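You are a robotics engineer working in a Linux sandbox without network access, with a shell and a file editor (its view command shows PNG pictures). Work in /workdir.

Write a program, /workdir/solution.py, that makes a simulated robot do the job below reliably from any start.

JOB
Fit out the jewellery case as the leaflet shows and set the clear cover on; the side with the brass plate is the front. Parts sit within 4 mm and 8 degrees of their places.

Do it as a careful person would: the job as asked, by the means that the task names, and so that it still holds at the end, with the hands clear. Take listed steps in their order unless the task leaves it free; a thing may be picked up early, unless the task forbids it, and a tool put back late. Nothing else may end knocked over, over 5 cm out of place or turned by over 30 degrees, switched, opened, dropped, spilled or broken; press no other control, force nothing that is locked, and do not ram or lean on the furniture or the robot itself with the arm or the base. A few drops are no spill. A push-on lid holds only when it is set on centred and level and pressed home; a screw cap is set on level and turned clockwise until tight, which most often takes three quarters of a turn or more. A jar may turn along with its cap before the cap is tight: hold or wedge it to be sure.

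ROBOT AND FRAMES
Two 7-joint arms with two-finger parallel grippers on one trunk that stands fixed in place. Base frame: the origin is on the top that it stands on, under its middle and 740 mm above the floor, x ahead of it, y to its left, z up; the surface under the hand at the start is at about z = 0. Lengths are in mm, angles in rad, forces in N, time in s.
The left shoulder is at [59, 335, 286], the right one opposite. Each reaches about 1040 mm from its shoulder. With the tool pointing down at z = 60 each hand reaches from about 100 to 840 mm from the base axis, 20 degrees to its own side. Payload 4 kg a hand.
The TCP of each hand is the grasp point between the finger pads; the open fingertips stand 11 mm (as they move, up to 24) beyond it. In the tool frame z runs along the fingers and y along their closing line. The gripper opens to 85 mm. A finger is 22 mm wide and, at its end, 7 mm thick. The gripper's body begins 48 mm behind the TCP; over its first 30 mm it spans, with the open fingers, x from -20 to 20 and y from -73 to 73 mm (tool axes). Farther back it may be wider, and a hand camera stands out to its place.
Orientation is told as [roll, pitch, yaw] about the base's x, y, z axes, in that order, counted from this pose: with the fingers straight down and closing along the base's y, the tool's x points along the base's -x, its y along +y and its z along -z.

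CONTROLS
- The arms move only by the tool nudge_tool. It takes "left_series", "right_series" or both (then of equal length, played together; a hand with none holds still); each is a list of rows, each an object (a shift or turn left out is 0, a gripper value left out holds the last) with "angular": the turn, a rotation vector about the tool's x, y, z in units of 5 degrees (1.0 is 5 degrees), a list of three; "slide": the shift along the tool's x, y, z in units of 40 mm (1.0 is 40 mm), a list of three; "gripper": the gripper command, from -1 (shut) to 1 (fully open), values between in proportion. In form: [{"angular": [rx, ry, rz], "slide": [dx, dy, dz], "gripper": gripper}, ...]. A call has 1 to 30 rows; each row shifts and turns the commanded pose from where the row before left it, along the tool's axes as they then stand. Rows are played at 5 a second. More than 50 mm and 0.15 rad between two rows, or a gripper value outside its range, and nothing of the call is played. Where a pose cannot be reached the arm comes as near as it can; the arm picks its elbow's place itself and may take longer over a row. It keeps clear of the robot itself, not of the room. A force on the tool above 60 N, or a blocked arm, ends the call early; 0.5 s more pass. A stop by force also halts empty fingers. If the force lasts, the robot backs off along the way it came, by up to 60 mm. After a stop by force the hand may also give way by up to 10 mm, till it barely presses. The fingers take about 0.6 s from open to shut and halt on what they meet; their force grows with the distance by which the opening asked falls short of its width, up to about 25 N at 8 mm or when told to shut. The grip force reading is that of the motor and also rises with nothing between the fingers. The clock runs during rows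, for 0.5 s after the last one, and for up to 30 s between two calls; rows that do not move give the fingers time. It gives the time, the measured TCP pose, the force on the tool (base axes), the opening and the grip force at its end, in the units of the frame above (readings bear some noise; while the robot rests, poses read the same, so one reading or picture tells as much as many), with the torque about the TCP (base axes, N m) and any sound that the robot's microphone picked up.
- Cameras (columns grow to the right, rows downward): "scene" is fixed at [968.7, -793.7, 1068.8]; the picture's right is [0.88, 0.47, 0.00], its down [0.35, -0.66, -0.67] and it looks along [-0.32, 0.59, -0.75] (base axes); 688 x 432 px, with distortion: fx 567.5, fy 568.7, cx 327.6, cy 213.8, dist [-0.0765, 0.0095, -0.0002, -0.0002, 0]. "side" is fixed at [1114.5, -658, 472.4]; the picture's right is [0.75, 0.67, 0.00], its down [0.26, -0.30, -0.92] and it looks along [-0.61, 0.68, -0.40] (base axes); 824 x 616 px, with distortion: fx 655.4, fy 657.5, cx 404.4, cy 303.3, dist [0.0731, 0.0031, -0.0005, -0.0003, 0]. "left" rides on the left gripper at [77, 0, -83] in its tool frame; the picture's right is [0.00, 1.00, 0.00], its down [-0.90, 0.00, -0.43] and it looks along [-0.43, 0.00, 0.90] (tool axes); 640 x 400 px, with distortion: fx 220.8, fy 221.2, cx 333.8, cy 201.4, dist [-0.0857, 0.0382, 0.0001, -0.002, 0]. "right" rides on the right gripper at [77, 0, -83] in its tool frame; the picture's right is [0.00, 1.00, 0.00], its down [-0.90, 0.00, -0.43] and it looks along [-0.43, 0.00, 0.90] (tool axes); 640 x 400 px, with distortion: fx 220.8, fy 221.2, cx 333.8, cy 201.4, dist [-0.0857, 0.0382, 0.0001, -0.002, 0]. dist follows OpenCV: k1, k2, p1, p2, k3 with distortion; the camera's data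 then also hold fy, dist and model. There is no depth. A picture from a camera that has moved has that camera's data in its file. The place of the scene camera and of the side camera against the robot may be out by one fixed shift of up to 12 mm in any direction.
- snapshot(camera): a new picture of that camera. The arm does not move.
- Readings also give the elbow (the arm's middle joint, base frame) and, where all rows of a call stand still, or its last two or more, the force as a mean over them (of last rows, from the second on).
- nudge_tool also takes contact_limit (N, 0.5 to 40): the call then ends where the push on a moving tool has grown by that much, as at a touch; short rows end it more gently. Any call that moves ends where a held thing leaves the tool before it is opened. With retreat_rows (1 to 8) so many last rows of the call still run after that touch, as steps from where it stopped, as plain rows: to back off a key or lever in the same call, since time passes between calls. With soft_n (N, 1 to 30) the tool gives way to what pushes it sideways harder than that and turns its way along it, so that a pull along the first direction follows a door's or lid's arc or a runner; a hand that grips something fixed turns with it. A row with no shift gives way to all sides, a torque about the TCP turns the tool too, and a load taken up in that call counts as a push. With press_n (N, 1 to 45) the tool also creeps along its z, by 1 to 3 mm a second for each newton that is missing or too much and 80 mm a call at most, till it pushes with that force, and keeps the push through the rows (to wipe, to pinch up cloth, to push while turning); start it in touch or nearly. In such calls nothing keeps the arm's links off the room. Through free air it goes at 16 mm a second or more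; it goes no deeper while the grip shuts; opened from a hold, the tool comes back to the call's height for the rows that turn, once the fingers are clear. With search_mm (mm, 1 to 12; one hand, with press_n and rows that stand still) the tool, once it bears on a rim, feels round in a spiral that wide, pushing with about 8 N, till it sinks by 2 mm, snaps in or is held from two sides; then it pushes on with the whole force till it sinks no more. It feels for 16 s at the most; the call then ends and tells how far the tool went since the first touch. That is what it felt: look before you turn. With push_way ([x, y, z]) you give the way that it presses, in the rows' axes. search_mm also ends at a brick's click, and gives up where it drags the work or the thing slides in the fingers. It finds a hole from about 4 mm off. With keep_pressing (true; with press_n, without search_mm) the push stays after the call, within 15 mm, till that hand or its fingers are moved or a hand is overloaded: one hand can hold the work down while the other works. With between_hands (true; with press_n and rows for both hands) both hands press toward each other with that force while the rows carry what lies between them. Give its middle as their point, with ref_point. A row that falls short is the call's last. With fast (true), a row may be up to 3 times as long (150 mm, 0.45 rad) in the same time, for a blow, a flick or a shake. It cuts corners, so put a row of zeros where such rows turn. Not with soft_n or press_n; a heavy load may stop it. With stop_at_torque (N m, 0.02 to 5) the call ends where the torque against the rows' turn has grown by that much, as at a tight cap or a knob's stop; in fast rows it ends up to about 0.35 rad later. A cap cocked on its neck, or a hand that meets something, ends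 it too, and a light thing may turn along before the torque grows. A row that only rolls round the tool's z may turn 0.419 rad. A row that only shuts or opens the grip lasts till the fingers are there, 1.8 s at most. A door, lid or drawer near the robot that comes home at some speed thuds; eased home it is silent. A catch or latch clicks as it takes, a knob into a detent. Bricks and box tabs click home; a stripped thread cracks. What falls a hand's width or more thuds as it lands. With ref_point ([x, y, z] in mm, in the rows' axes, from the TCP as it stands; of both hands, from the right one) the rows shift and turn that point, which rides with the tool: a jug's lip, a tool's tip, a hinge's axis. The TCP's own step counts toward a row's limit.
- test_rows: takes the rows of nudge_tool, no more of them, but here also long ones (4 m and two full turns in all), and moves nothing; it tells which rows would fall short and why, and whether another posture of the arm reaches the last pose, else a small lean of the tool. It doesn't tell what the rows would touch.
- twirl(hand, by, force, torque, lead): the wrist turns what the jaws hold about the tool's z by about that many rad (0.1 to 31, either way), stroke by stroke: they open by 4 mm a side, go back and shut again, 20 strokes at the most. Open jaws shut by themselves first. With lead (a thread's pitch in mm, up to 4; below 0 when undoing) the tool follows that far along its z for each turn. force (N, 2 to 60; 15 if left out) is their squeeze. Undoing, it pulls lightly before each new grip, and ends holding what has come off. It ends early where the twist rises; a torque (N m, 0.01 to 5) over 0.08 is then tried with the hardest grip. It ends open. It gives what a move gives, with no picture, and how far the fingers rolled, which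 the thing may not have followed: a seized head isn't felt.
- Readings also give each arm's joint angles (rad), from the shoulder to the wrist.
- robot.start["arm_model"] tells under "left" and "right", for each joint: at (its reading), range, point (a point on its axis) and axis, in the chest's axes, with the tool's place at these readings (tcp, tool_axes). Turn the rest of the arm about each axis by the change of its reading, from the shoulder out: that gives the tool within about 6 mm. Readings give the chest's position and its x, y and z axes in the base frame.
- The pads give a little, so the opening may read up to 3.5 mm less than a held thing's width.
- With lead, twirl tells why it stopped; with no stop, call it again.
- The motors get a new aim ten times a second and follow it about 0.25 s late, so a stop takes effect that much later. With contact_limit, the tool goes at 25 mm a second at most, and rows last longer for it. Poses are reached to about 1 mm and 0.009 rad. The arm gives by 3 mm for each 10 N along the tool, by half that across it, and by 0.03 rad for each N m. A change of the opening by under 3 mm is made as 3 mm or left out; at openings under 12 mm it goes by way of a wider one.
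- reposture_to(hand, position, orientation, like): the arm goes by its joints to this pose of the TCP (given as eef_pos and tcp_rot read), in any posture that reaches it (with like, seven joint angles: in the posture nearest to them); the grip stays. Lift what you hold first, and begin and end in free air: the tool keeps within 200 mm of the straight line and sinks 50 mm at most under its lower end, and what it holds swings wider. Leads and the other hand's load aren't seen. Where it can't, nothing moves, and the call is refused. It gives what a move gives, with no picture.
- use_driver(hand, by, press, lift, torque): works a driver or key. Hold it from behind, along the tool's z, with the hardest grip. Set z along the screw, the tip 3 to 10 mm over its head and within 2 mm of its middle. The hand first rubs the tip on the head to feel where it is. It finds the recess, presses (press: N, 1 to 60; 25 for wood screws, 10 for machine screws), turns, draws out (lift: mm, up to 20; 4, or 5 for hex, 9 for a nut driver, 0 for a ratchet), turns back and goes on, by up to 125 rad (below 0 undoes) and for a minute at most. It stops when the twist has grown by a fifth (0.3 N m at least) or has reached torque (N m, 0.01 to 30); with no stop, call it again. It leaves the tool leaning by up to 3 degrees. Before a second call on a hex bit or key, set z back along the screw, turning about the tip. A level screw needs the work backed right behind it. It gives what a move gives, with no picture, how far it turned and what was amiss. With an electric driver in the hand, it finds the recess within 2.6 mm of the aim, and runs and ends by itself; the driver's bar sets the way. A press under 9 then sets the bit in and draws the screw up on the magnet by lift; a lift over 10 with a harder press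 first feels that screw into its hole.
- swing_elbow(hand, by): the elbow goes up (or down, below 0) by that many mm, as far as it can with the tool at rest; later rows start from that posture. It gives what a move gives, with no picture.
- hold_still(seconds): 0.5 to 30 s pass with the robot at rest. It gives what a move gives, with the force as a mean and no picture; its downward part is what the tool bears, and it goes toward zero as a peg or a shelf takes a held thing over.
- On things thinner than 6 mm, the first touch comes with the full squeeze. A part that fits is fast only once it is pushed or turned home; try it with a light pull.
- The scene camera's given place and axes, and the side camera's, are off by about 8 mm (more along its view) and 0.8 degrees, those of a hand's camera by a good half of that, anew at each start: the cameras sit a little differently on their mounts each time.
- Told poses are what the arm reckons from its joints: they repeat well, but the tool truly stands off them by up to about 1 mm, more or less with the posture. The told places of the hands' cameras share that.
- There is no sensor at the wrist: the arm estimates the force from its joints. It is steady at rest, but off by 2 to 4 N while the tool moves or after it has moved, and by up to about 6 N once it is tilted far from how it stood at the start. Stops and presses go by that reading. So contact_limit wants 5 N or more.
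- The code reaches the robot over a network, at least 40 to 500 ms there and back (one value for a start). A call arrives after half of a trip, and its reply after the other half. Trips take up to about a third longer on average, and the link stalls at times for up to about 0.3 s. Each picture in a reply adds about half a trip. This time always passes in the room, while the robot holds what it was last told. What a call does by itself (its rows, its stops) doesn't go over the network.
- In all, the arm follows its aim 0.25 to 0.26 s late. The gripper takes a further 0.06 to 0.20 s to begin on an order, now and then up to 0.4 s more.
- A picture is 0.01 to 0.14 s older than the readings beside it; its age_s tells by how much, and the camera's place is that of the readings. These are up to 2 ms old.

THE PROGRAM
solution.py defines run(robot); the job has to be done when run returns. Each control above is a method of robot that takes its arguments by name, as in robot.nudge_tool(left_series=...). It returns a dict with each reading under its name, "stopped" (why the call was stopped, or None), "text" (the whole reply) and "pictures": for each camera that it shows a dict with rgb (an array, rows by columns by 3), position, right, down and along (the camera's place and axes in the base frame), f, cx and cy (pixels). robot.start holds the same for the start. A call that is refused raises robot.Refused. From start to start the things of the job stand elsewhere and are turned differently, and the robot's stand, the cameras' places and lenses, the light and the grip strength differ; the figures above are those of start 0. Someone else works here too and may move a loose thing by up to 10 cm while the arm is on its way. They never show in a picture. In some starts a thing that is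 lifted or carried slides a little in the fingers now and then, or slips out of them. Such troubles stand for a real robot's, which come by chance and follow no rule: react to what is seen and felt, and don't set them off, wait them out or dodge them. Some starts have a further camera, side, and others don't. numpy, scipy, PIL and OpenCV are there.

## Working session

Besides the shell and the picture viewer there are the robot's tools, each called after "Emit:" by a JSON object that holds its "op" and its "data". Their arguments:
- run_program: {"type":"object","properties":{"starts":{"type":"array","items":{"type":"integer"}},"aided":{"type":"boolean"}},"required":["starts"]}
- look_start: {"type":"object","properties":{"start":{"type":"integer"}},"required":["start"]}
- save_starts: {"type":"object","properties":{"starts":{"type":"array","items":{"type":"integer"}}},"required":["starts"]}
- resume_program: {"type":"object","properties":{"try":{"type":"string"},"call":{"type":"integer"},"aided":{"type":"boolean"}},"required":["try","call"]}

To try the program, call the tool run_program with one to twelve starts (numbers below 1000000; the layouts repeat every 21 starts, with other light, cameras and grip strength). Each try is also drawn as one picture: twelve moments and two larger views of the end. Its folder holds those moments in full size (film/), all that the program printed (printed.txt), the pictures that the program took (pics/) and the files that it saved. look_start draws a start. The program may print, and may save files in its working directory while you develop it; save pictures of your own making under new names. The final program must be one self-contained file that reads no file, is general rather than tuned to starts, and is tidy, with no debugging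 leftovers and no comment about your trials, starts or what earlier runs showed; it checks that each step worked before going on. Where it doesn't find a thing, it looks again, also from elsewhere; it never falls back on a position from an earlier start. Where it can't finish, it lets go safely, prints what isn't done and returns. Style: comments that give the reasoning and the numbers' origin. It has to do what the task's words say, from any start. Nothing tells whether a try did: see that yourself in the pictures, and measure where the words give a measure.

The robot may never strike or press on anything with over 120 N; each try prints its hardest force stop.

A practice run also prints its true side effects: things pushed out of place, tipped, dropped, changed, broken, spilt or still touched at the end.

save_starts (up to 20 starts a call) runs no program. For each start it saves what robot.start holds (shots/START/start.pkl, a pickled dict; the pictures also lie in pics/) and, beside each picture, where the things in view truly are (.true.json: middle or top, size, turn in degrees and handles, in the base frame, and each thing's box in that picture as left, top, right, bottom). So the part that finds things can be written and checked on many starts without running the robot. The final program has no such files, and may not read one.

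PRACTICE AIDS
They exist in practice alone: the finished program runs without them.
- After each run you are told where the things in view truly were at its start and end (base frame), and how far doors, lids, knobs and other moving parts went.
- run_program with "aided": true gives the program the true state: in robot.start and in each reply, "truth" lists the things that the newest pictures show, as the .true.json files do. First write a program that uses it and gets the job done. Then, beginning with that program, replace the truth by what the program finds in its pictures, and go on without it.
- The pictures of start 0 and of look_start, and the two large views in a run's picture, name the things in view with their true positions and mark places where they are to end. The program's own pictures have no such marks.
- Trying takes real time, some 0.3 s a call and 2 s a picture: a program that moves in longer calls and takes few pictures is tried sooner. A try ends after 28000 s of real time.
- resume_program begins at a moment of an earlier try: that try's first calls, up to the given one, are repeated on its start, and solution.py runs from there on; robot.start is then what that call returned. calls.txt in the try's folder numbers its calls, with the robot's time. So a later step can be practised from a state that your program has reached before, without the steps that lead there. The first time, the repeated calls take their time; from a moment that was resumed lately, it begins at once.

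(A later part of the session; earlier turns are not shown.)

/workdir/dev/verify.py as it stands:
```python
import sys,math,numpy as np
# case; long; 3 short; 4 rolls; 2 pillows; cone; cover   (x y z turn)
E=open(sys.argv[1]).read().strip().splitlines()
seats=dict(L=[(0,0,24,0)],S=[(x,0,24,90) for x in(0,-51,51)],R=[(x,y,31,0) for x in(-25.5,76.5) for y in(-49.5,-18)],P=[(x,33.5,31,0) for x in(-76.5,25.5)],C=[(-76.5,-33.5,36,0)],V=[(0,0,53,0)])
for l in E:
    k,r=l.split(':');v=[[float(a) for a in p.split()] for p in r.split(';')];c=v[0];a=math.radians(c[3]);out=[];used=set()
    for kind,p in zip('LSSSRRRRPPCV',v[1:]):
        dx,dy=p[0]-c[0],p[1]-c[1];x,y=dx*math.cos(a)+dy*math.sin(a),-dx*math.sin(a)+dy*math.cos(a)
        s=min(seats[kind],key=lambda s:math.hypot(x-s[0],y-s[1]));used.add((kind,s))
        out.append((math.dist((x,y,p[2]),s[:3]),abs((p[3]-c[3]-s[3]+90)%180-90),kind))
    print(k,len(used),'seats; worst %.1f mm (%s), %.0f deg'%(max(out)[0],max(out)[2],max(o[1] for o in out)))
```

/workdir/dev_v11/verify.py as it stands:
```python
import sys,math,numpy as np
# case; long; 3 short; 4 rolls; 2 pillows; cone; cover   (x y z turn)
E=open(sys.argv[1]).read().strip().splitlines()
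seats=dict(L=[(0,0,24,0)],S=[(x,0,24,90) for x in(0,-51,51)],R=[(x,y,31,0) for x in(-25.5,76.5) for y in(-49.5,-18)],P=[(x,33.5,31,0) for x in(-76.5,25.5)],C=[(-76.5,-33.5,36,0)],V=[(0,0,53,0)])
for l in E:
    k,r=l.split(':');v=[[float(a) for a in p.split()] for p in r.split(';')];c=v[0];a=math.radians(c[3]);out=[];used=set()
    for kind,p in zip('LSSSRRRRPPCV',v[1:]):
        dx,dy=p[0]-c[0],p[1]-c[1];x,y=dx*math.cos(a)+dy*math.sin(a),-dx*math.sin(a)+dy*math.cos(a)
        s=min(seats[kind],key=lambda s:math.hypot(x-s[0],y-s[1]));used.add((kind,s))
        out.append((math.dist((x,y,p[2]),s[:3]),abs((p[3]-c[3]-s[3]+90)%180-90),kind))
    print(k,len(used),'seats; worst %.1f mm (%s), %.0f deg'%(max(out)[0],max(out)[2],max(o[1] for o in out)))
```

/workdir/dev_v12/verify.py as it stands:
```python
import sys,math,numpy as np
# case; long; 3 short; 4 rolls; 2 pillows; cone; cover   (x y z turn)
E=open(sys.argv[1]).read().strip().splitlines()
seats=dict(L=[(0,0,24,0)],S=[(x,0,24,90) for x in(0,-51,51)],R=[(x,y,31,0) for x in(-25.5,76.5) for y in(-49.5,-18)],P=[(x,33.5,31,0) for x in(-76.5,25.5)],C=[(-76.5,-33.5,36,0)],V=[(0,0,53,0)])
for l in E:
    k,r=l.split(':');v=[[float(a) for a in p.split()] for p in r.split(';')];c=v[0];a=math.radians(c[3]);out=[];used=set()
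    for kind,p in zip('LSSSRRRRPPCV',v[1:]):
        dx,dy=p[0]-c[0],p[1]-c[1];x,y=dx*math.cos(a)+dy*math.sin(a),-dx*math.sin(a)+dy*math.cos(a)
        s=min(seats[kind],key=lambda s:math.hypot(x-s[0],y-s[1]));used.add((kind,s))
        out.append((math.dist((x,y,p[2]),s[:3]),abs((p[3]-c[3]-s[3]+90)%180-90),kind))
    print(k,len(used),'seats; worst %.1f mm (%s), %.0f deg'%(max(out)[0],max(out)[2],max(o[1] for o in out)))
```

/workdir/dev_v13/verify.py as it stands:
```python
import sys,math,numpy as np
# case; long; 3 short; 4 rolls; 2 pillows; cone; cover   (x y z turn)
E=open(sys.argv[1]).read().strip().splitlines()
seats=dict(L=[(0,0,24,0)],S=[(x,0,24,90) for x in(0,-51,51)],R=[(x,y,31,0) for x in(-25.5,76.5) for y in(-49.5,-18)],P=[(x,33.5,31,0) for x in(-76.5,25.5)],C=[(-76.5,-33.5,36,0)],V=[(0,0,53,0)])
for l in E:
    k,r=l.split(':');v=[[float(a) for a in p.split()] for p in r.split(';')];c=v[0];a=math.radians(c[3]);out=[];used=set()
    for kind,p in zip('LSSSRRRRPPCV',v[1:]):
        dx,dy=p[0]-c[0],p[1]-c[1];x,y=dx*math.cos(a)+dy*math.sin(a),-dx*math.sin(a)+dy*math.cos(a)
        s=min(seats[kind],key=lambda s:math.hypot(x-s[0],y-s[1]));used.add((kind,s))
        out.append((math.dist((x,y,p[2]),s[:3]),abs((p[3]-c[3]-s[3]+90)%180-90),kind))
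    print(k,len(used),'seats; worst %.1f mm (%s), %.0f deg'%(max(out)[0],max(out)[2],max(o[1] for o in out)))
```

Emit:
{"op": "run_program", "data": {"starts": [248,249,250,251,252,253,254,255,256,257], "aided": false}}

```text
start 248: the program ran to its end; ended at 700 s after 545 calls; force stops 0; side effects: none; picture: runs/043_start248/film.png
truly, at the start (base frame, mm): jewellery case middle [548.0, 205.0, 19.0], turned 92.0 degrees; long divider middle [445.0, 465.0, 18.0], turned 90.0 degrees; short divider middle [595.0, 380.0, 18.0], turned -180.0 degrees; short divider middle [595.0, 430.0, 18.0], turned -180.0 degrees; short divider middle [595.0, 480.0, 18.0], turned -180.0 degrees; ring roll middle [705.0, -176.0, 24.0], turned 38.0 degrees; ring roll middle [600.0, -175.0, 25.0], turned 32.0 degrees; ring roll middle [660.0, -54.0, 25.0], turned 90.0 degrees; ring roll middle [650.0, 53.0, 22.0], turned -160.0 degrees; watch pillow middle [677.0, 562.0, 25.0], turned 28.0 degrees; watch pillow middle [504.0, 559.0, 25.0], turned 74.0 degrees; ring cone middle [595.0, -85.0, 30.0], turned 180.0 degrees; case cover middle [482.0, -85.0, 47.0], turned 90.0 degrees; divider rack middle [550.0, 465.0, 8.0], turned 90.0 degrees; case leaflet middle [279.0, 213.0, 133.0], turned 89.0 degrees; cover board middle [550.0, -85.0, 3.0], turned 90.0 degrees
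truly, at the end (base frame, mm): jewellery case middle [549.0, 200.0, 19.0], turned 92.0 degrees; long divider middle [549.0, 200.0, 24.0], turned -88.0 degrees; short divider middle [550.0, 200.0, 24.0], turned -178.0 degrees; short divider middle [551.0, 149.0, 24.0], turned -178.0 degrees; short divider middle [548.0, 251.0, 24.0], turned -178.0 degrees; ring roll middle [565.0, 278.0, 31.0], turned 92.0 degrees; ring roll middle [596.0, 279.0, 31.0], turned 92.0 degrees; ring roll middle [568.0, 175.0, 31.0], turned 92.0 degrees; ring roll middle [600.0, 176.0, 31.0], turned -88.0 degrees; watch pillow middle [519.0, 123.0, 31.0], turned 92.0 degrees; watch pillow middle [516.0, 225.0, 31.0], turned 92.0 degrees; ring cone middle [586.0, 125.0, 36.0], turned -88.0 degrees; case cover middle [548.0, 199.0, 53.0], turned 92.0 degrees; blue jeans middle [369.0, 715.0, 40.0], its own corners (two of the hem, then the upper outer ends) [[500.0, 738.0, 45.0], [394.0, 814.0, 29.0], [290.0, 814.0, 6.0], [343.0, 716.0, 10.0]], the middle of its top edge [285.0, 729.0, 5.0], 22% lying open; purple t-shirt middle [375.0, -344.0, 40.0], its own corners (two of the hem, then the upper outer ends) [[379.0, -264.0, 6.0], [398.0, -339.0, 5.0], [277.0, -360.0, 5.0], [448.0, -283.0, 7.0]], the middle of its top edge [323.0, -434.0, 5.0], 17% lying open; orders basket middle [365.0, 715.0, 43.0], turned -180.0 degrees
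The case is fitted out and covered.

start 249: the program ran to its end; ended at 705 s after 513 calls; force stops 0; side effects: none; picture: runs/043_start249/film.png
truly, at the start (base frame, mm): jewellery case middle [472.0, -50.0, 19.0], turned 89.0 degrees; long divider middle [345.0, 215.0, 18.0], turned 90.0 degrees; short divider middle [495.0, 130.0, 18.0], turned 180.0 degrees; short divider middle [495.0, 180.0, 18.0], turned 180.0 degrees; short divider middle [495.0, 230.0, 18.0], turned 180.0 degrees; ring roll middle [587.0, -421.0, 25.0], turned 90.0 degrees; ring roll middle [525.0, -324.0, 25.0], turned 62.0 degrees; ring roll middle [586.0, -297.0, 25.0], turned 90.0 degrees; ring roll middle [540.0, -225.0, 25.0], turned -135.0 degrees; watch pillow middle [550.0, 300.0, 25.0], turned 90.0 degrees; watch pillow middle [402.0, 284.0, 25.0], turned -138.0 degrees; ring cone middle [526.0, -394.0, 30.0], turned 1.0 degrees; case cover middle [408.0, -329.0, 47.0], turned 90.0 degrees; divider rack middle [450.0, 215.0, 8.0], turned 90.0 degrees; cover board middle [476.0, -329.0, 3.0], turned 90.0 degrees; case leaflet middle [167.0, 13.0, 133.0], turned 89.0 degrees
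truly, at the end (base frame, mm): jewellery case middle [473.0, -57.0, 19.0], turned 89.0 degrees; long divider middle [473.0, -57.0, 24.0], turned 89.0 degrees; short divider middle [474.0, -6.0, 24.0], turned 179.0 degrees; short divider middle [473.0, -57.0, 24.0], turned 179.0 degrees; short divider middle [473.0, -108.0, 24.0], turned 179.0 degrees; ring roll middle [491.0, -83.0, 31.0], turned 90.0 degrees; ring roll middle [523.0, 20.0, 31.0], turned 90.0 degrees; ring roll middle [522.0, -83.0, 31.0], turned 89.0 degrees; ring roll middle [493.0, 20.0, 31.0], turned -90.0 degrees; watch pillow middle [438.0, -132.0, 31.0], turned 89.0 degrees; watch pillow middle [441.0, -30.0, 31.0], turned -91.0 degrees; ring cone middle [507.0, -134.0, 36.0], turned 89.0 degrees; case cover middle [472.0, -58.0, 53.0], turned 90.0 degrees; purple t-shirt middle [275.0, -594.0, 40.0], its own corners (two of the hem, then the upper outer ends) [[279.0, -514.0, 6.0], [298.0, -589.0, 5.0], [176.0, -610.0, 5.0], [348.0, -534.0, 7.0]], the middle of its top edge [223.0, -684.0, 5.0], 17% lying open; blue jeans middle [269.0, 464.0, 40.0], its own corners (two of the hem, then the upper outer ends) [[400.0, 488.0, 45.0], [294.0, 564.0, 29.0], [190.0, 564.0, 6.0], [243.0, 466.0, 10.0]], the middle of its top edge [185.0, 479.0, 5.0], 22% lying open; returns basket middle [265.0, -585.0, 43.0], turned 180.0 degrees
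The case is fitted out and covered.

start 250: the program ran to its end; ended at 1010 s after 718 calls; force stops 0; side effects: none; picture: runs/043_start250/film.png
truly, at the start (base frame, mm): jewellery case middle [496.0, -9.0, 19.0], turned 85.0 degrees; long divider middle [445.0, 265.0, 18.0], turned 90.0 degrees; short divider middle [595.0, 180.0, 18.0], turned 180.0 degrees; short divider middle [595.0, 230.0, 18.0], turned 180.0 degrees; short divider middle [595.0, 280.0, 18.0], turned 180.0 degrees; ring roll middle [642.0, -394.0, 25.0], turned -167.0 degrees; ring roll middle [665.0, -302.0, 25.0], turned 98.0 degrees; ring roll middle [688.0, -237.0, 25.0], turned -53.0 degrees; ring roll middle [660.0, -148.0, 23.0], turned 46.0 degrees; watch pillow middle [650.0, 350.0, 25.0], turned 90.0 degrees; watch pillow middle [550.0, 350.0, 25.0], turned 90.0 degrees; ring cone middle [595.0, -285.0, 30.0], turned 180.0 degrees; case cover middle [482.0, -285.0, 47.0], turned 90.0 degrees; cover board middle [550.0, -285.0, 3.0], turned 90.0 degrees; case leaflet middle [272.0, -45.0, 133.0], turned 87.0 degrees; divider rack middle [550.0, 265.0, 8.0], turned 90.0 degrees
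truly, at the end (base frame, mm): jewellery case middle [495.0, -15.0, 19.0], turned 86.0 degrees; long divider middle [495.0, -15.0, 24.0], turned -94.0 degrees; short divider middle [499.0, 36.0, 24.0], turned 176.0 degrees; short divider middle [491.0, -66.0, 24.0], turned 176.0 degrees; short divider middle [495.0, -15.0, 24.0], turned 176.0 degrees; ring roll middle [510.0, -41.0, 31.0], turned -94.0 degrees; ring roll middle [541.0, -45.0, 31.0], turned 86.0 degrees; ring roll middle [519.0, 60.0, 31.0], turned -95.0 degrees; ring roll middle [550.0, 57.0, 31.0], turned 85.0 degrees; watch pillow middle [456.0, -89.0, 31.0], turned 84.0 degrees; watch pillow middle [464.0, 13.0, 31.0], turned 88.0 degrees; ring cone middle [523.0, -93.0, 36.0], turned -94.0 degrees; case cover middle [495.0, -15.0, 53.0], turned 85.0 degrees; purple t-shirt middle [375.0, -544.0, 40.0], its own corners (two of the hem, then the upper outer ends) [[379.0, -464.0, 6.0], [398.0, -539.0, 5.0], [277.0, -560.0, 5.0], [448.0, -484.0, 7.0]], the middle of its top edge [323.0, -634.0, 5.0], 17% lying open; blue jeans middle [369.0, 514.0, 40.0], its own corners (two of the hem, then the upper outer ends) [[500.0, 538.0, 45.0], [394.0, 614.0, 29.0], [290.0, 614.0, 6.0], [343.0, 516.0, 10.0]], the middle of its top edge [285.0, 529.0, 5.0], 22% lying open; returns basket middle [365.0, -535.0, 43.0], turned 180.0 degrees
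the right arm was stopped in row 7 (right hand): the held thing left the tool
The case is fitted out and covered.

start 251: the program ran to its end; ended at 786 s after 527 calls; force stops 0; side effects: none; picture: runs/043_start251/film.png
truly, at the start (base frame, mm): jewellery case middle [512.0, -10.0, 19.0], turned 95.0 degrees; long divider middle [345.0, 265.0, 18.0], turned 90.0 degrees; short divider middle [495.0, 180.0, 18.0], turned 180.0 degrees; short divider middle [495.0, 230.0, 18.0], turned 180.0 degrees; short divider middle [495.0, 280.0, 18.0], turned 180.0 degrees; ring roll middle [595.0, -344.0, 25.0], turned 93.0 degrees; ring roll middle [505.0, -372.0, 25.0], turned -122.0 degrees; ring roll middle [599.0, -233.0, 25.0], turned -111.0 degrees; ring roll middle [530.0, -184.0, 25.0], turned -72.0 degrees; watch pillow middle [613.0, 392.0, 22.0], turned -172.0 degrees; watch pillow middle [468.0, 332.0, 25.0], turned -98.0 degrees; ring cone middle [504.0, -277.0, 30.0], turned 179.0 degrees; case cover middle [391.0, -275.0, 47.0], turned 89.0 degrees; cover board middle [459.0, -277.0, 3.0], turned 89.0 degrees; divider rack middle [450.0, 265.0, 8.0], turned 90.0 degrees; case leaflet middle [177.0, -2.0, 133.0], turned 90.0 degrees
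truly, at the end (base frame, mm): jewellery case middle [513.0, -15.0, 19.0], turned 96.0 degrees; long divider middle [513.0, -15.0, 24.0], turned 96.0 degrees; short divider middle [508.0, 36.0, 24.0], turned -174.0 degrees; short divider middle [518.0, -66.0, 24.0], turned -174.0 degrees; short divider middle [513.0, -15.0, 24.0], turned -174.0 degrees; ring roll middle [533.0, -38.0, 31.0], turned 96.0 degrees; ring roll middle [555.0, 66.0, 31.0], turned -84.0 degrees; ring roll middle [523.0, 63.0, 31.0], turned -85.0 degrees; ring roll middle [565.0, -35.0, 31.0], turned -85.0 degrees; watch pillow middle [479.0, 6.0, 31.0], turned -85.0 degrees; watch pillow middle [488.0, -95.0, 31.0], turned -85.0 degrees; ring cone middle [555.0, -87.0, 36.0], turned -84.0 degrees; case cover middle [513.0, -15.0, 53.0], turned 95.0 degrees; purple t-shirt middle [275.0, -544.0, 40.0], its own corners (two of the hem, then the upper outer ends) [[279.0, -464.0, 6.0], [298.0, -539.0, 5.0], [177.0, -560.0, 5.0], [348.0, -484.0, 7.0]], the middle of its top edge [223.0, -634.0, 5.0], 17% lying open; blue jeans middle [269.0, 514.0, 40.0], its own corners (two of the hem, then the upper outer ends) [[400.0, 538.0, 45.0], [294.0, 614.0, 29.0], [190.0, 614.0, 6.0], [243.0, 516.0, 10.0]], the middle of its top edge [185.0, 529.0, 5.0], 22% lying open; returns basket middle [265.0, -535.0, 43.0], turned 180.0 degrees
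The case is fitted out and covered.

start 252: the program ran to its end; ended at 809 s after 579 calls; force stops 0; side effects: none; picture: runs/043_start252/film.png
truly, at the start (base frame, mm): jewellery case middle [520.0, -14.0, 19.0], turned -176.0 degrees; long divider middle [345.0, 265.0, 18.0], turned 90.0 degrees; short divider middle [495.0, 180.0, 18.0], turned -180.0 degrees; short divider middle [495.0, 230.0, 18.0], turned -180.0 degrees; short divider middle [495.0, 280.0, 18.0], turned -180.0 degrees; ring roll middle [600.0, -367.0, 25.0], turned -66.0 degrees; ring roll middle [597.0, -275.0, 25.0], turned -82.0 degrees; ring roll middle [533.0, -155.0, 25.0], turned 93.0 degrees; ring roll middle [583.0, -188.0, 25.0], turned 174.0 degrees; watch pillow middle [610.0, 318.0, 23.0], turned -178.0 degrees; watch pillow middle [450.0, 350.0, 25.0], turned 90.0 degrees; ring cone middle [509.0, -274.0, 30.0], turned 174.0 degrees; case cover middle [396.0, -263.0, 47.0], turned 84.0 degrees; divider rack middle [450.0, 265.0, 8.0], turned 90.0 degrees; cover board middle [464.0, -269.0, 3.0], turned 84.0 degrees; case leaflet middle [179.0, -61.0, 133.0], turned 89.0 degrees
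truly, at the end (base frame, mm): jewellery case middle [527.0, -14.0, 19.0], turned -176.0 degrees; long divider middle [527.0, -14.0, 24.0], turned 4.0 degrees; short divider middle [476.0, -18.0, 24.0], turned 94.0 degrees; short divider middle [578.0, -10.0, 24.0], turned 94.0 degrees; short divider middle [527.0, -14.0, 24.0], turned 94.0 degrees; ring roll middle [446.0, 30.0, 31.0], turned 4.0 degrees; ring roll middle [549.0, 37.0, 31.0], turned 4.0 degrees; ring roll middle [551.0, 6.0, 31.0], turned -177.0 degrees; ring roll middle [449.0, -2.0, 31.0], turned 5.0 degrees; watch pillow middle [605.0, -41.0, 31.0], turned -176.0 degrees; watch pillow middle [505.0, -49.0, 31.0], turned 4.0 degrees; ring cone middle [602.0, 25.0, 36.0], turned -176.0 degrees; case cover middle [527.0, -14.0, 53.0], turned -176.0 degrees; purple t-shirt middle [275.0, -544.0, 40.0], its own corners (two of the hem, then the upper outer ends) [[279.0, -464.0, 6.0], [298.0, -539.0, 5.0], [177.0, -560.0, 5.0], [348.0, -483.0, 7.0]], the middle of its top edge [223.0, -634.0, 5.0], 17% lying open; blue jeans middle [269.0, 515.0, 40.0], its own corners (two of the hem, then the upper outer ends) [[400.0, 538.0, 45.0], [294.0, 614.0, 29.0], [190.0, 614.0, 6.0], [243.0, 516.0, 10.0]], the middle of its top edge [185.0, 529.0, 5.0], 22% lying open; returns basket middle [265.0, -535.0, 43.0], turned 180.0 degrees
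the ring roll is not where it was
The case is fitted out and covered.

start 253: the program ran to its end; ended at 882 s after 539 calls; force stops 0; side effects: none; picture: runs/043_start253/film.png
truly, at the start (base frame, mm): jewellery case middle [593.0, 181.0, 19.0], turned -14.0 degrees; long divider middle [445.0, 465.0, 18.0], turned 90.0 degrees; short divider middle [595.0, 380.0, 18.0], turned 180.0 degrees; short divider middle [595.0, 430.0, 18.0], turned 180.0 degrees; short divider middle [595.0, 480.0, 18.0], turned 180.0 degrees; ring roll middle [660.0, -178.0, 25.0], turned 90.0 degrees; ring roll middle [660.0, -116.0, 25.0], turned 180.0 degrees; ring roll middle [660.0, -54.0, 25.0], turned 90.0 degrees; ring roll middle [660.0, 8.0, 25.0], turned 180.0 degrees; watch pillow middle [711.0, 578.0, 23.0], turned -20.0 degrees; watch pillow middle [639.0, 535.0, 25.0], turned 2.0 degrees; ring cone middle [595.0, -85.0, 30.0], turned 180.0 degrees; case cover middle [482.0, -85.0, 47.0], turned 90.0 degrees; cover board middle [550.0, -85.0, 3.0], turned 90.0 degrees; divider rack middle [550.0, 465.0, 8.0], turned 90.0 degrees; blue jeans middle [369.0, 714.0, 40.0], its own corners (two of the hem, then the upper outer ends) [[500.0, 738.0, 45.0], [394.0, 814.0, 29.0], [290.0, 814.0, 6.0], [343.0, 716.0, 10.0]], the middle of its top edge [285.0, 729.0, 5.0], 22% lying open
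truly, at the end (base frame, mm): jewellery case middle [587.0, 183.0, 19.0], turned -13.0 degrees; long divider middle [587.0, 183.0, 24.0], turned -13.0 degrees; short divider middle [537.0, 194.0, 24.0], turned 77.0 degrees; short divider middle [587.0, 183.0, 24.0], turned 78.0 degrees; short divider middle [637.0, 171.0, 24.0], turned 77.0 degrees; ring roll middle [552.0, 140.0, 31.0], turned 167.0 degrees; ring roll middle [658.0, 147.0, 31.0], turned 167.0 degrees; ring roll middle [650.0, 118.0, 31.0], turned -13.0 degrees; ring roll middle [558.0, 171.0, 31.0], turned 167.0 degrees; watch pillow middle [618.0, 210.0, 31.0], turned -12.0 degrees; watch pillow middle [521.0, 232.0, 31.0], turned -13.0 degrees; ring cone middle [506.0, 167.0, 36.0], turned 167.0 degrees; case cover middle [586.0, 182.0, 53.0], turned 167.0 degrees; blue jeans middle [369.0, 714.0, 40.0], its own corners (two of the hem, then the upper outer ends) [[500.0, 738.0, 45.0], [394.0, 814.0, 29.0], [290.0, 814.0, 6.0], [343.0, 716.0, 10.0]], the middle of its top edge [285.0, 729.0, 5.0], 22% lying open; purple t-shirt middle [375.0, -344.0, 40.0], its own corners (two of the hem, then the upper outer ends) [[379.0, -264.0, 6.0], [398.0, -339.0, 5.0], [277.0, -360.0, 5.0], [448.0, -284.0, 7.0]], the middle of its top edge [323.0, -434.0, 5.0], 17% lying open; orders basket middle [365.0, 715.0, 43.0], turned 180.0 degrees
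The case is fitted out and covered.

start 254: the program ran to its end; ended at 774 s after 541 calls; force stops 0; side effects: none; picture: runs/043_start254/film.png
truly, at the start (base frame, mm): jewellery case middle [530.0, 7.0, 19.0], turned -179.0 degrees; long divider middle [344.0, 251.0, 18.0], turned 89.0 degrees; short divider middle [492.0, 163.0, 18.0], turned 179.0 degrees; short divider middle [493.0, 213.0, 18.0], turned 179.0 degrees; short divider middle [494.0, 263.0, 18.0], turned 179.0 degrees; ring roll middle [515.0, -391.0, 25.0], turned -163.0 degrees; ring roll middle [607.0, -348.0, 23.0], turned -160.0 degrees; ring roll middle [560.0, -254.0, 25.0], turned 90.0 degrees; ring roll middle [541.0, -170.0, 25.0], turned -119.0 degrees; watch pillow middle [533.0, 319.0, 25.0], turned 38.0 degrees; watch pillow middle [451.0, 334.0, 25.0], turned 89.0 degrees; ring cone middle [495.0, -285.0, 30.0], turned 180.0 degrees; case cover middle [382.0, -285.0, 47.0], turned 90.0 degrees; cover board middle [450.0, -285.0, 3.0], turned 90.0 degrees; divider rack middle [449.0, 249.0, 8.0], turned 89.0 degrees; case leaflet middle [177.0, 18.0, 133.0], turned 92.0 degrees
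truly, at the end (base frame, mm): jewellery case middle [537.0, 7.0, 19.0], turned -179.0 degrees; long divider middle [537.0, 7.0, 24.0], turned 1.0 degrees; short divider middle [486.0, 5.0, 24.0], turned 91.0 degrees; short divider middle [537.0, 6.0, 24.0], turned 91.0 degrees; short divider middle [588.0, 8.0, 24.0], turned 91.0 degrees; ring roll middle [460.0, 54.0, 31.0], turned 1.0 degrees; ring roll middle [460.0, 22.0, 31.0], turned 1.0 degrees; ring roll middle [561.0, 57.0, 31.0], turned -179.0 degrees; ring roll middle [562.0, 25.0, 31.0], turned 1.0 degrees; watch pillow middle [614.0, -25.0, 31.0], turned 1.0 degrees; watch pillow middle [512.0, -27.0, 31.0], turned 1.0 degrees; ring cone middle [613.0, 42.0, 36.0], turned -179.0 degrees; case cover middle [537.0, 8.0, 53.0], turned -179.0 degrees; purple t-shirt middle [275.0, -544.0, 40.0], its own corners (two of the hem, then the upper outer ends) [[279.0, -464.0, 6.0], [298.0, -539.0, 5.0], [177.0, -560.0, 5.0], [348.0, -484.0, 7.0]], the middle of its top edge [223.0, -634.0, 5.0], 17% lying open; blue jeans middle [269.0, 514.0, 40.0], its own corners (two of the hem, then the upper outer ends) [[400.0, 538.0, 45.0], [294.0, 614.0, 29.0], [190.0, 614.0, 6.0], [243.0, 516.0, 10.0]], the middle of its top edge [185.0, 529.0, 5.0], 22% lying open; returns basket middle [265.0, -535.0, 43.0], turned 180.0 degrees
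The case is fitted out and covered.

start 255: the program ran to its end; ended at 867 s after 590 calls; force stops 0; side effects: none; picture: runs/043_start255/film.png
truly, at the start (base frame, mm): jewellery case middle [544.0, 178.0, 19.0], turned -84.0 degrees; long divider middle [445.0, 465.0, 18.0], turned 90.0 degrees; short divider middle [595.0, 380.0, 18.0], turned 180.0 degrees; short divider middle [595.0, 430.0, 18.0], turned 180.0 degrees; short divider middle [595.0, 480.0, 18.0], turned 180.0 degrees; ring roll middle [605.0, -183.0, 25.0], turned -82.0 degrees; ring roll middle [734.0, -128.0, 15.0], turned 72.0 degrees; ring roll middle [681.0, -48.0, 25.0], turned -97.0 degrees; ring roll middle [678.0, 24.0, 25.0], turned -75.0 degrees; watch pillow middle [630.0, 533.0, 25.0], turned -56.0 degrees; watch pillow middle [550.0, 550.0, 25.0], turned 90.0 degrees; ring cone middle [595.0, -85.0, 30.0], turned 180.0 degrees; case cover middle [482.0, -85.0, 47.0], turned 90.0 degrees; divider rack middle [550.0, 465.0, 8.0], turned 90.0 degrees; case leaflet middle [284.0, 238.0, 133.0], turned 91.0 degrees; cover board middle [550.0, -85.0, 3.0], turned 90.0 degrees
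truly, at the end (base frame, mm): jewellery case middle [544.0, 181.0, 19.0], turned -83.0 degrees; long divider middle [544.0, 181.0, 24.0], turned -83.0 degrees; short divider middle [544.0, 181.0, 24.0], turned -173.0 degrees; short divider middle [539.0, 231.0, 24.0], turned -174.0 degrees; short divider middle [550.0, 130.0, 24.0], turned -173.0 degrees; ring roll middle [492.0, 201.0, 31.0], turned -83.0 degrees; ring roll middle [535.0, 103.0, 31.0], turned 97.0 degrees; ring roll middle [503.0, 100.0, 31.0], turned -83.0 degrees; ring roll middle [524.0, 204.0, 31.0], turned -83.0 degrees; watch pillow middle [568.0, 259.0, 31.0], turned -84.0 degrees; watch pillow middle [580.0, 158.0, 31.0], turned 96.0 degrees; ring cone middle [503.0, 252.0, 36.0], turned -83.0 degrees; case cover middle [545.0, 181.0, 53.0], turned 97.0 degrees; blue jeans middle [369.0, 714.0, 40.0], its own corners (two of the hem, then the upper outer ends) [[500.0, 738.0, 45.0], [394.0, 814.0, 29.0], [290.0, 814.0, 6.0], [343.0, 716.0, 10.0]], the middle of its top edge [285.0, 729.0, 5.0], 22% lying open; purple t-shirt middle [375.0, -344.0, 40.0], its own corners (two of the hem, then the upper outer ends) [[379.0, -264.0, 6.0], [398.0, -339.0, 5.0], [277.0, -360.0, 5.0], [448.0, -284.0, 7.0]], the middle of its top edge [323.0, -434.0, 5.0], 17% lying open; orders basket middle [365.0, 715.0, 43.0], turned 180.0 degrees
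The case is fitted out and covered.

start 256: the program ran to its end; ended at 780 s after 514 calls; force stops 0; side effects: none; picture: runs/043_start256/film.png
truly, at the start (base frame, mm): jewellery case middle [474.0, -10.0, 19.0], turned -87.0 degrees; long divider middle [345.0, 265.0, 18.0], turned 90.0 degrees; short divider middle [495.0, 180.0, 18.0], turned 180.0 degrees; short divider middle [495.0, 230.0, 18.0], turned 180.0 degrees; short divider middle [495.0, 280.0, 18.0], turned 180.0 degrees; ring roll middle [589.0, -401.0, 25.0], turned 63.0 degrees; ring roll middle [606.0, -317.0, 24.0], turned 131.0 degrees; ring roll middle [560.0, -254.0, 25.0], turned 90.0 degrees; ring roll middle [586.0, -181.0, 25.0], turned -32.0 degrees; watch pillow middle [552.0, 331.0, 25.0], turned 138.0 degrees; watch pillow middle [450.0, 350.0, 25.0], turned 90.0 degrees; ring cone middle [495.0, -285.0, 30.0], turned -180.0 degrees; case cover middle [382.0, -285.0, 47.0], turned 90.0 degrees; divider rack middle [450.0, 265.0, 8.0], turned 90.0 degrees; cover board middle [450.0, -285.0, 3.0], turned 90.0 degrees; case leaflet middle [169.0, 0.0, 133.0], turned 89.0 degrees
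truly, at the end (base frame, mm): jewellery case middle [474.0, -8.0, 19.0], turned -87.0 degrees; long divider middle [474.0, -8.0, 24.0], turned 93.0 degrees; short divider middle [477.0, -59.0, 24.0], turned -177.0 degrees; short divider middle [471.0, 43.0, 24.0], turned -177.0 degrees; short divider middle [474.0, -8.0, 24.0], turned -177.0 degrees; ring roll middle [454.0, 17.0, 31.0], turned 93.0 degrees; ring roll middle [461.0, -85.0, 31.0], turned 93.0 degrees; ring roll middle [423.0, 16.0, 31.0], turned 93.0 degrees; ring roll middle [429.0, -86.0, 31.0], turned -87.0 degrees; watch pillow middle [503.0, 70.0, 31.0], turned 93.0 degrees; watch pillow middle [508.0, -30.0, 31.0], turned 93.0 degrees; ring cone middle [437.0, 67.0, 36.0], turned -87.0 degrees; case cover middle [474.0, -7.0, 53.0], turned 93.0 degrees; purple t-shirt middle [275.0, -544.0, 40.0], its own corners (two of the hem, then the upper outer ends) [[279.0, -464.0, 6.0], [298.0, -539.0, 5.0], [177.0, -560.0, 5.0], [348.0, -483.0, 7.0]], the middle of its top edge [223.0, -634.0, 5.0], 17% lying open; blue jeans middle [269.0, 515.0, 40.0], its own corners (two of the hem, then the upper outer ends) [[400.0, 538.0, 45.0], [294.0, 614.0, 29.0], [190.0, 614.0, 6.0], [243.0, 516.0, 10.0]], the middle of its top edge [185.0, 529.0, 5.0], 22% lying open; returns basket middle [265.0, -535.0, 43.0], turned 180.0 degrees
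The case is fitted out and covered.

start 257: the program ran to its end; ended at 912 s after 594 calls; force stops 0; side effects: none; picture: runs/043_start257/film.png
truly, at the start (base frame, mm): jewellery case middle [556.0, 192.0, 19.0], turned 96.0 degrees; long divider middle [445.0, 465.0, 18.0], turned 90.0 degrees; short divider middle [595.0, 380.0, 18.0], turned 180.0 degrees; short divider middle [595.0, 430.0, 18.0], turned 180.0 degrees; short divider middle [595.0, 480.0, 18.0], turned 180.0 degrees; ring roll middle [634.0, -195.0, 25.0], turned 126.0 degrees; ring roll middle [708.0, -200.0, 23.0], turned 37.0 degrees; ring roll middle [668.0, -31.0, 25.0], turned -175.0 degrees; ring roll middle [596.0, -22.0, 25.0], turned 4.0 degrees; watch pillow middle [677.0, 553.0, 25.0], turned -46.0 degrees; watch pillow middle [529.0, 554.0, 25.0], turned -43.0 degrees; ring cone middle [595.0, -85.0, 30.0], turned 180.0 degrees; case cover middle [482.0, -85.0, 47.0], turned 90.0 degrees; cover board middle [550.0, -85.0, 3.0], turned 90.0 degrees; divider rack middle [550.0, 465.0, 8.0], turned 90.0 degrees; case leaflet middle [280.0, 228.0, 133.0], turned 91.0 degrees
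truly, at the end (base frame, mm): jewellery case middle [557.0, 186.0, 19.0], turned 97.0 degrees; long divider middle [557.0, 186.0, 24.0], turned -83.0 degrees; short divider middle [551.0, 237.0, 24.0], turned -173.0 degrees; short divider middle [557.0, 186.0, 24.0], turned -173.0 degrees; short divider middle [563.0, 136.0, 24.0], turned -173.0 degrees; ring roll middle [578.0, 163.0, 31.0], turned 97.0 degrees; ring roll middle [567.0, 264.0, 31.0], turned 97.0 degrees; ring roll middle [609.0, 167.0, 31.0], turned -83.0 degrees; ring roll middle [598.0, 268.0, 31.0], turned 97.0 degrees; watch pillow middle [533.0, 107.0, 31.0], turned -83.0 degrees; watch pillow middle [521.0, 206.0, 31.0], turned -83.0 degrees; ring cone middle [600.0, 114.0, 36.0], turned -83.0 degrees; case cover middle [557.0, 186.0, 53.0], turned 96.0 degrees; blue jeans middle [369.0, 714.0, 40.0], its own corners (two of the hem, then the upper outer ends) [[500.0, 738.0, 45.0], [394.0, 814.0, 29.0], [290.0, 814.0, 6.0], [343.0, 716.0, 10.0]], the middle of its top edge [285.0, 729.0, 5.0], 22% lying open; purple t-shirt middle [375.0, -344.0, 40.0], its own corners (two of the hem, then the upper outer ends) [[379.0, -264.0, 6.0], [398.0, -339.0, 5.0], [277.0, -360.0, 5.0], [448.0, -284.0, 7.0]], the middle of its top edge [323.0, -434.0, 5.0], 17% lying open; orders basket middle [365.0, 715.0, 43.0], turned 180.0 degrees
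the ring roll is not where it was
The case is fitted out and covered.
```

```bash
cd /workdir; cat > /tmp/ends043.txt <<'EOF'
248:549 200 19 92;549 200 24 -88;550 200 24 -178;551 149 24 -178;548 251 24 -178;565 278 31 92;596 279 31 92;568 175 31 92;600 176 31 -88;519 123 31 92;516 225 31 92;586 125 36 -88;548 199 53 92
249:473 -57 19 89;473 -57 24 89;474 -6 24 179;473 -57 24 179;473 -108 24 179;491 -83 31 90;523 20 31 90;522 -83 31 89;493 20 31 -90;438 -132 31 89;441 -30 31 -91;507 -134 36 89;472 -58 53 90
250:495 -15 19 86;495 -15 24 -94;499 36 24 176;491 -66 24 176;495 -15 24 176;510 -41 31 -94;541 -45 31 86;519 60 31 -95;550 57 31 85;456 -89 31 84;464 13 31 88;523 -93 36 -94;495 -15 53 85
251:513 -15 19 96;513 -15 24 96;508 36 24 -174;518 -66 24 -174;513 -15 24 -174;533 -38 31 96;555 66 31 -84;523 63 31 -85;565 -35 31 -85;479 6 31 -85;488 -95 31 -85;555 -87 36 -84;513 -15 53 95
252:527 -14 19 -176;527 -14 24 4;476 -18 24 94;578 -10 24 94;527 -14 24 94;446 30 31 4;549 37 31 4;551 6 31 -177;449 -2 31 5;605 -41 31 -176;505 -49 31 4;602 25 36 -176;527 -14 53 -176
253:587 183 19 -13;587 183 24 -13;537 194 24 77;587 183 24 78;637 171 24 77;552 140 31 167;658 147 31 167;650 118 31 -13;558 171 31 167;618 210 31 -12;521 232 31 -13;506 167 36 167;586 182 53 167
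254:537 7 19 -179;537 7 24 1;486 5 24 91;537 6 24 91;588 8 24 91;460 54 31 1;460 22 31 1;561 57 31 -179;562 25 31 1;614 -25 31 1;512 -27 31 1;613 42 36 -179;537 8 53 -179
255:544 181 19 -83;544 181 24 -83;544 181 24 -173;539 231 24 -174;550 130 24 -173;492 201 31 -83;535 103 31 97;503 100 31 -83;524 204 31 -83;568 259 31 -84;580 158 31 96;503 252 36 -83;545 181 53 97
256:474 -8 19 -87;474 -8 24 93;477 -59 24 -177;471 43 24 -177;474 -8 24 -177;454 17 31 93;461 -85 31 93;423 16 31 93;429 -86 31 -87;503 70 31 93;508 -30 31 93;437 67 36 -87;474 -7 53 93
257:557 186 19 97;557 186 24 -83;551 237 24 -173;557 186 24 -173;563 136 24 -173;578 163 31 97;567 264 31 97;609 167 31 -83;598 268 31 97;533 107 31 -83;521 206 31 -83;600 114 36 -83;557 186 53 96
EOF
python3 dev/verify.py /tmp/ends043.txt; cmp solution.py dev_v13/final_v13.py && echo "final in place"; grep -n "open(\|pickle\|# dev\|truth\|imwrite" solution.py; cat runs/041_*/printed.txt runs/043_*/printed.txt | sed 's/in row [0-9]* //' | sort | uniq -c
```

```text
248 12 seats; worst 1.5 mm (P), 0 deg
249 12 seats; worst 1.8 mm (C), 1 deg
250 12 seats; worst 1.9 mm (R), 2 deg
251 12 seats; worst 2.2 mm (P), 1 deg
252 12 seats; worst 1.3 mm (P), 1 deg
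253 12 seats; worst 1.4 mm (V), 1 deg
254 12 seats; worst 1.7 mm (R), 0 deg
255 12 seats; worst 2.0 mm (P), 1 deg
256 12 seats; worst 1.9 mm (P), 0 deg
257 12 seats; worst 1.5 mm (R), 1 deg
final in place
     22 The case is fitted out and covered.
      1 the fingers did not close on the ring roll
      3 the left arm was stopped (left hand): the held thing left the tool
      2 the right arm fell short of its goal
      3 the right arm was stopped (right hand): the held thing left the tool
      3 the ring roll is not where it was
```

View /workdir/runs/043_start250/film.png

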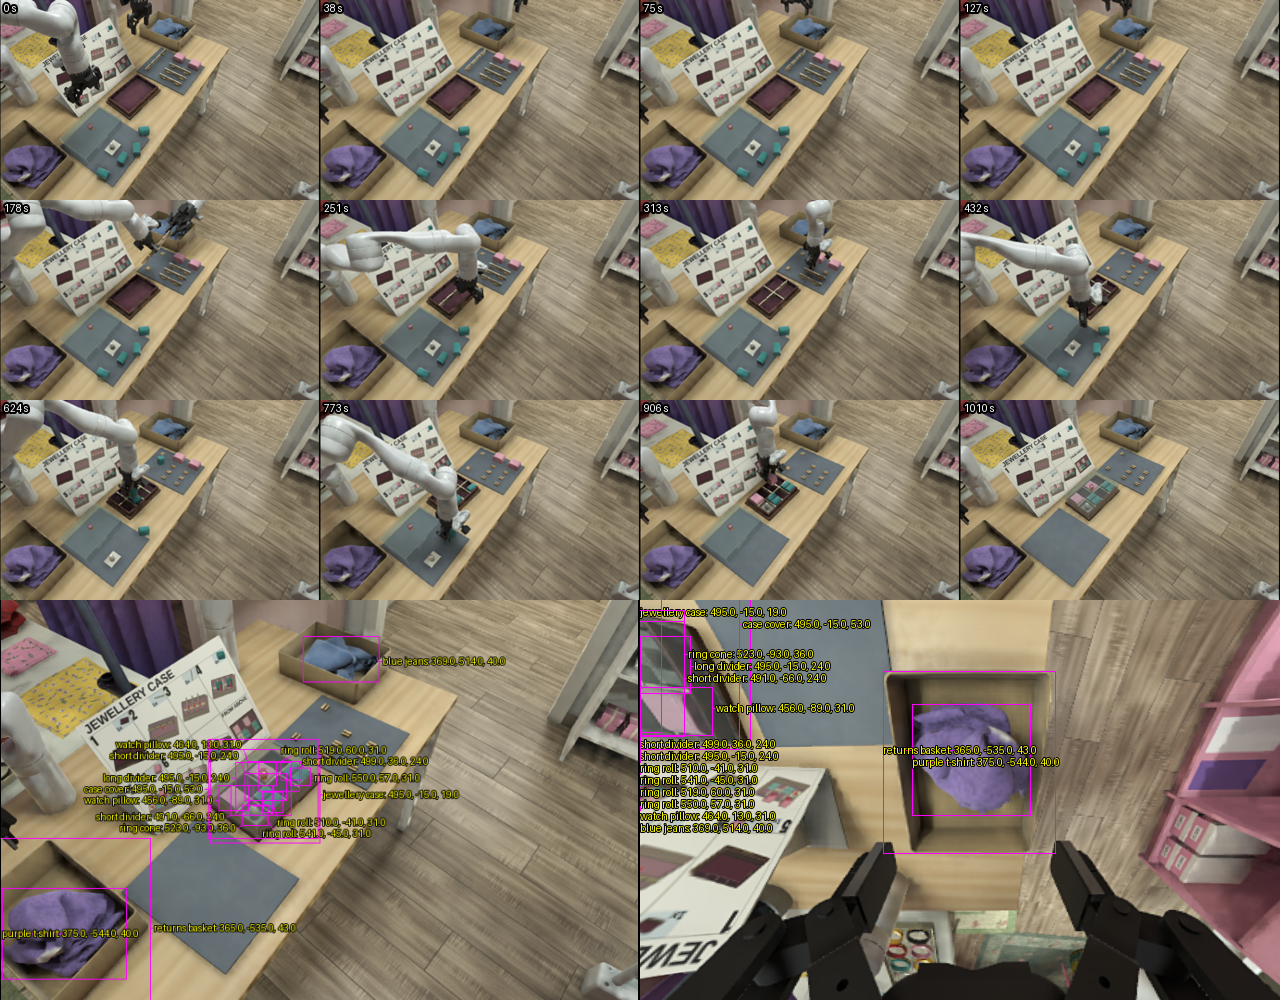

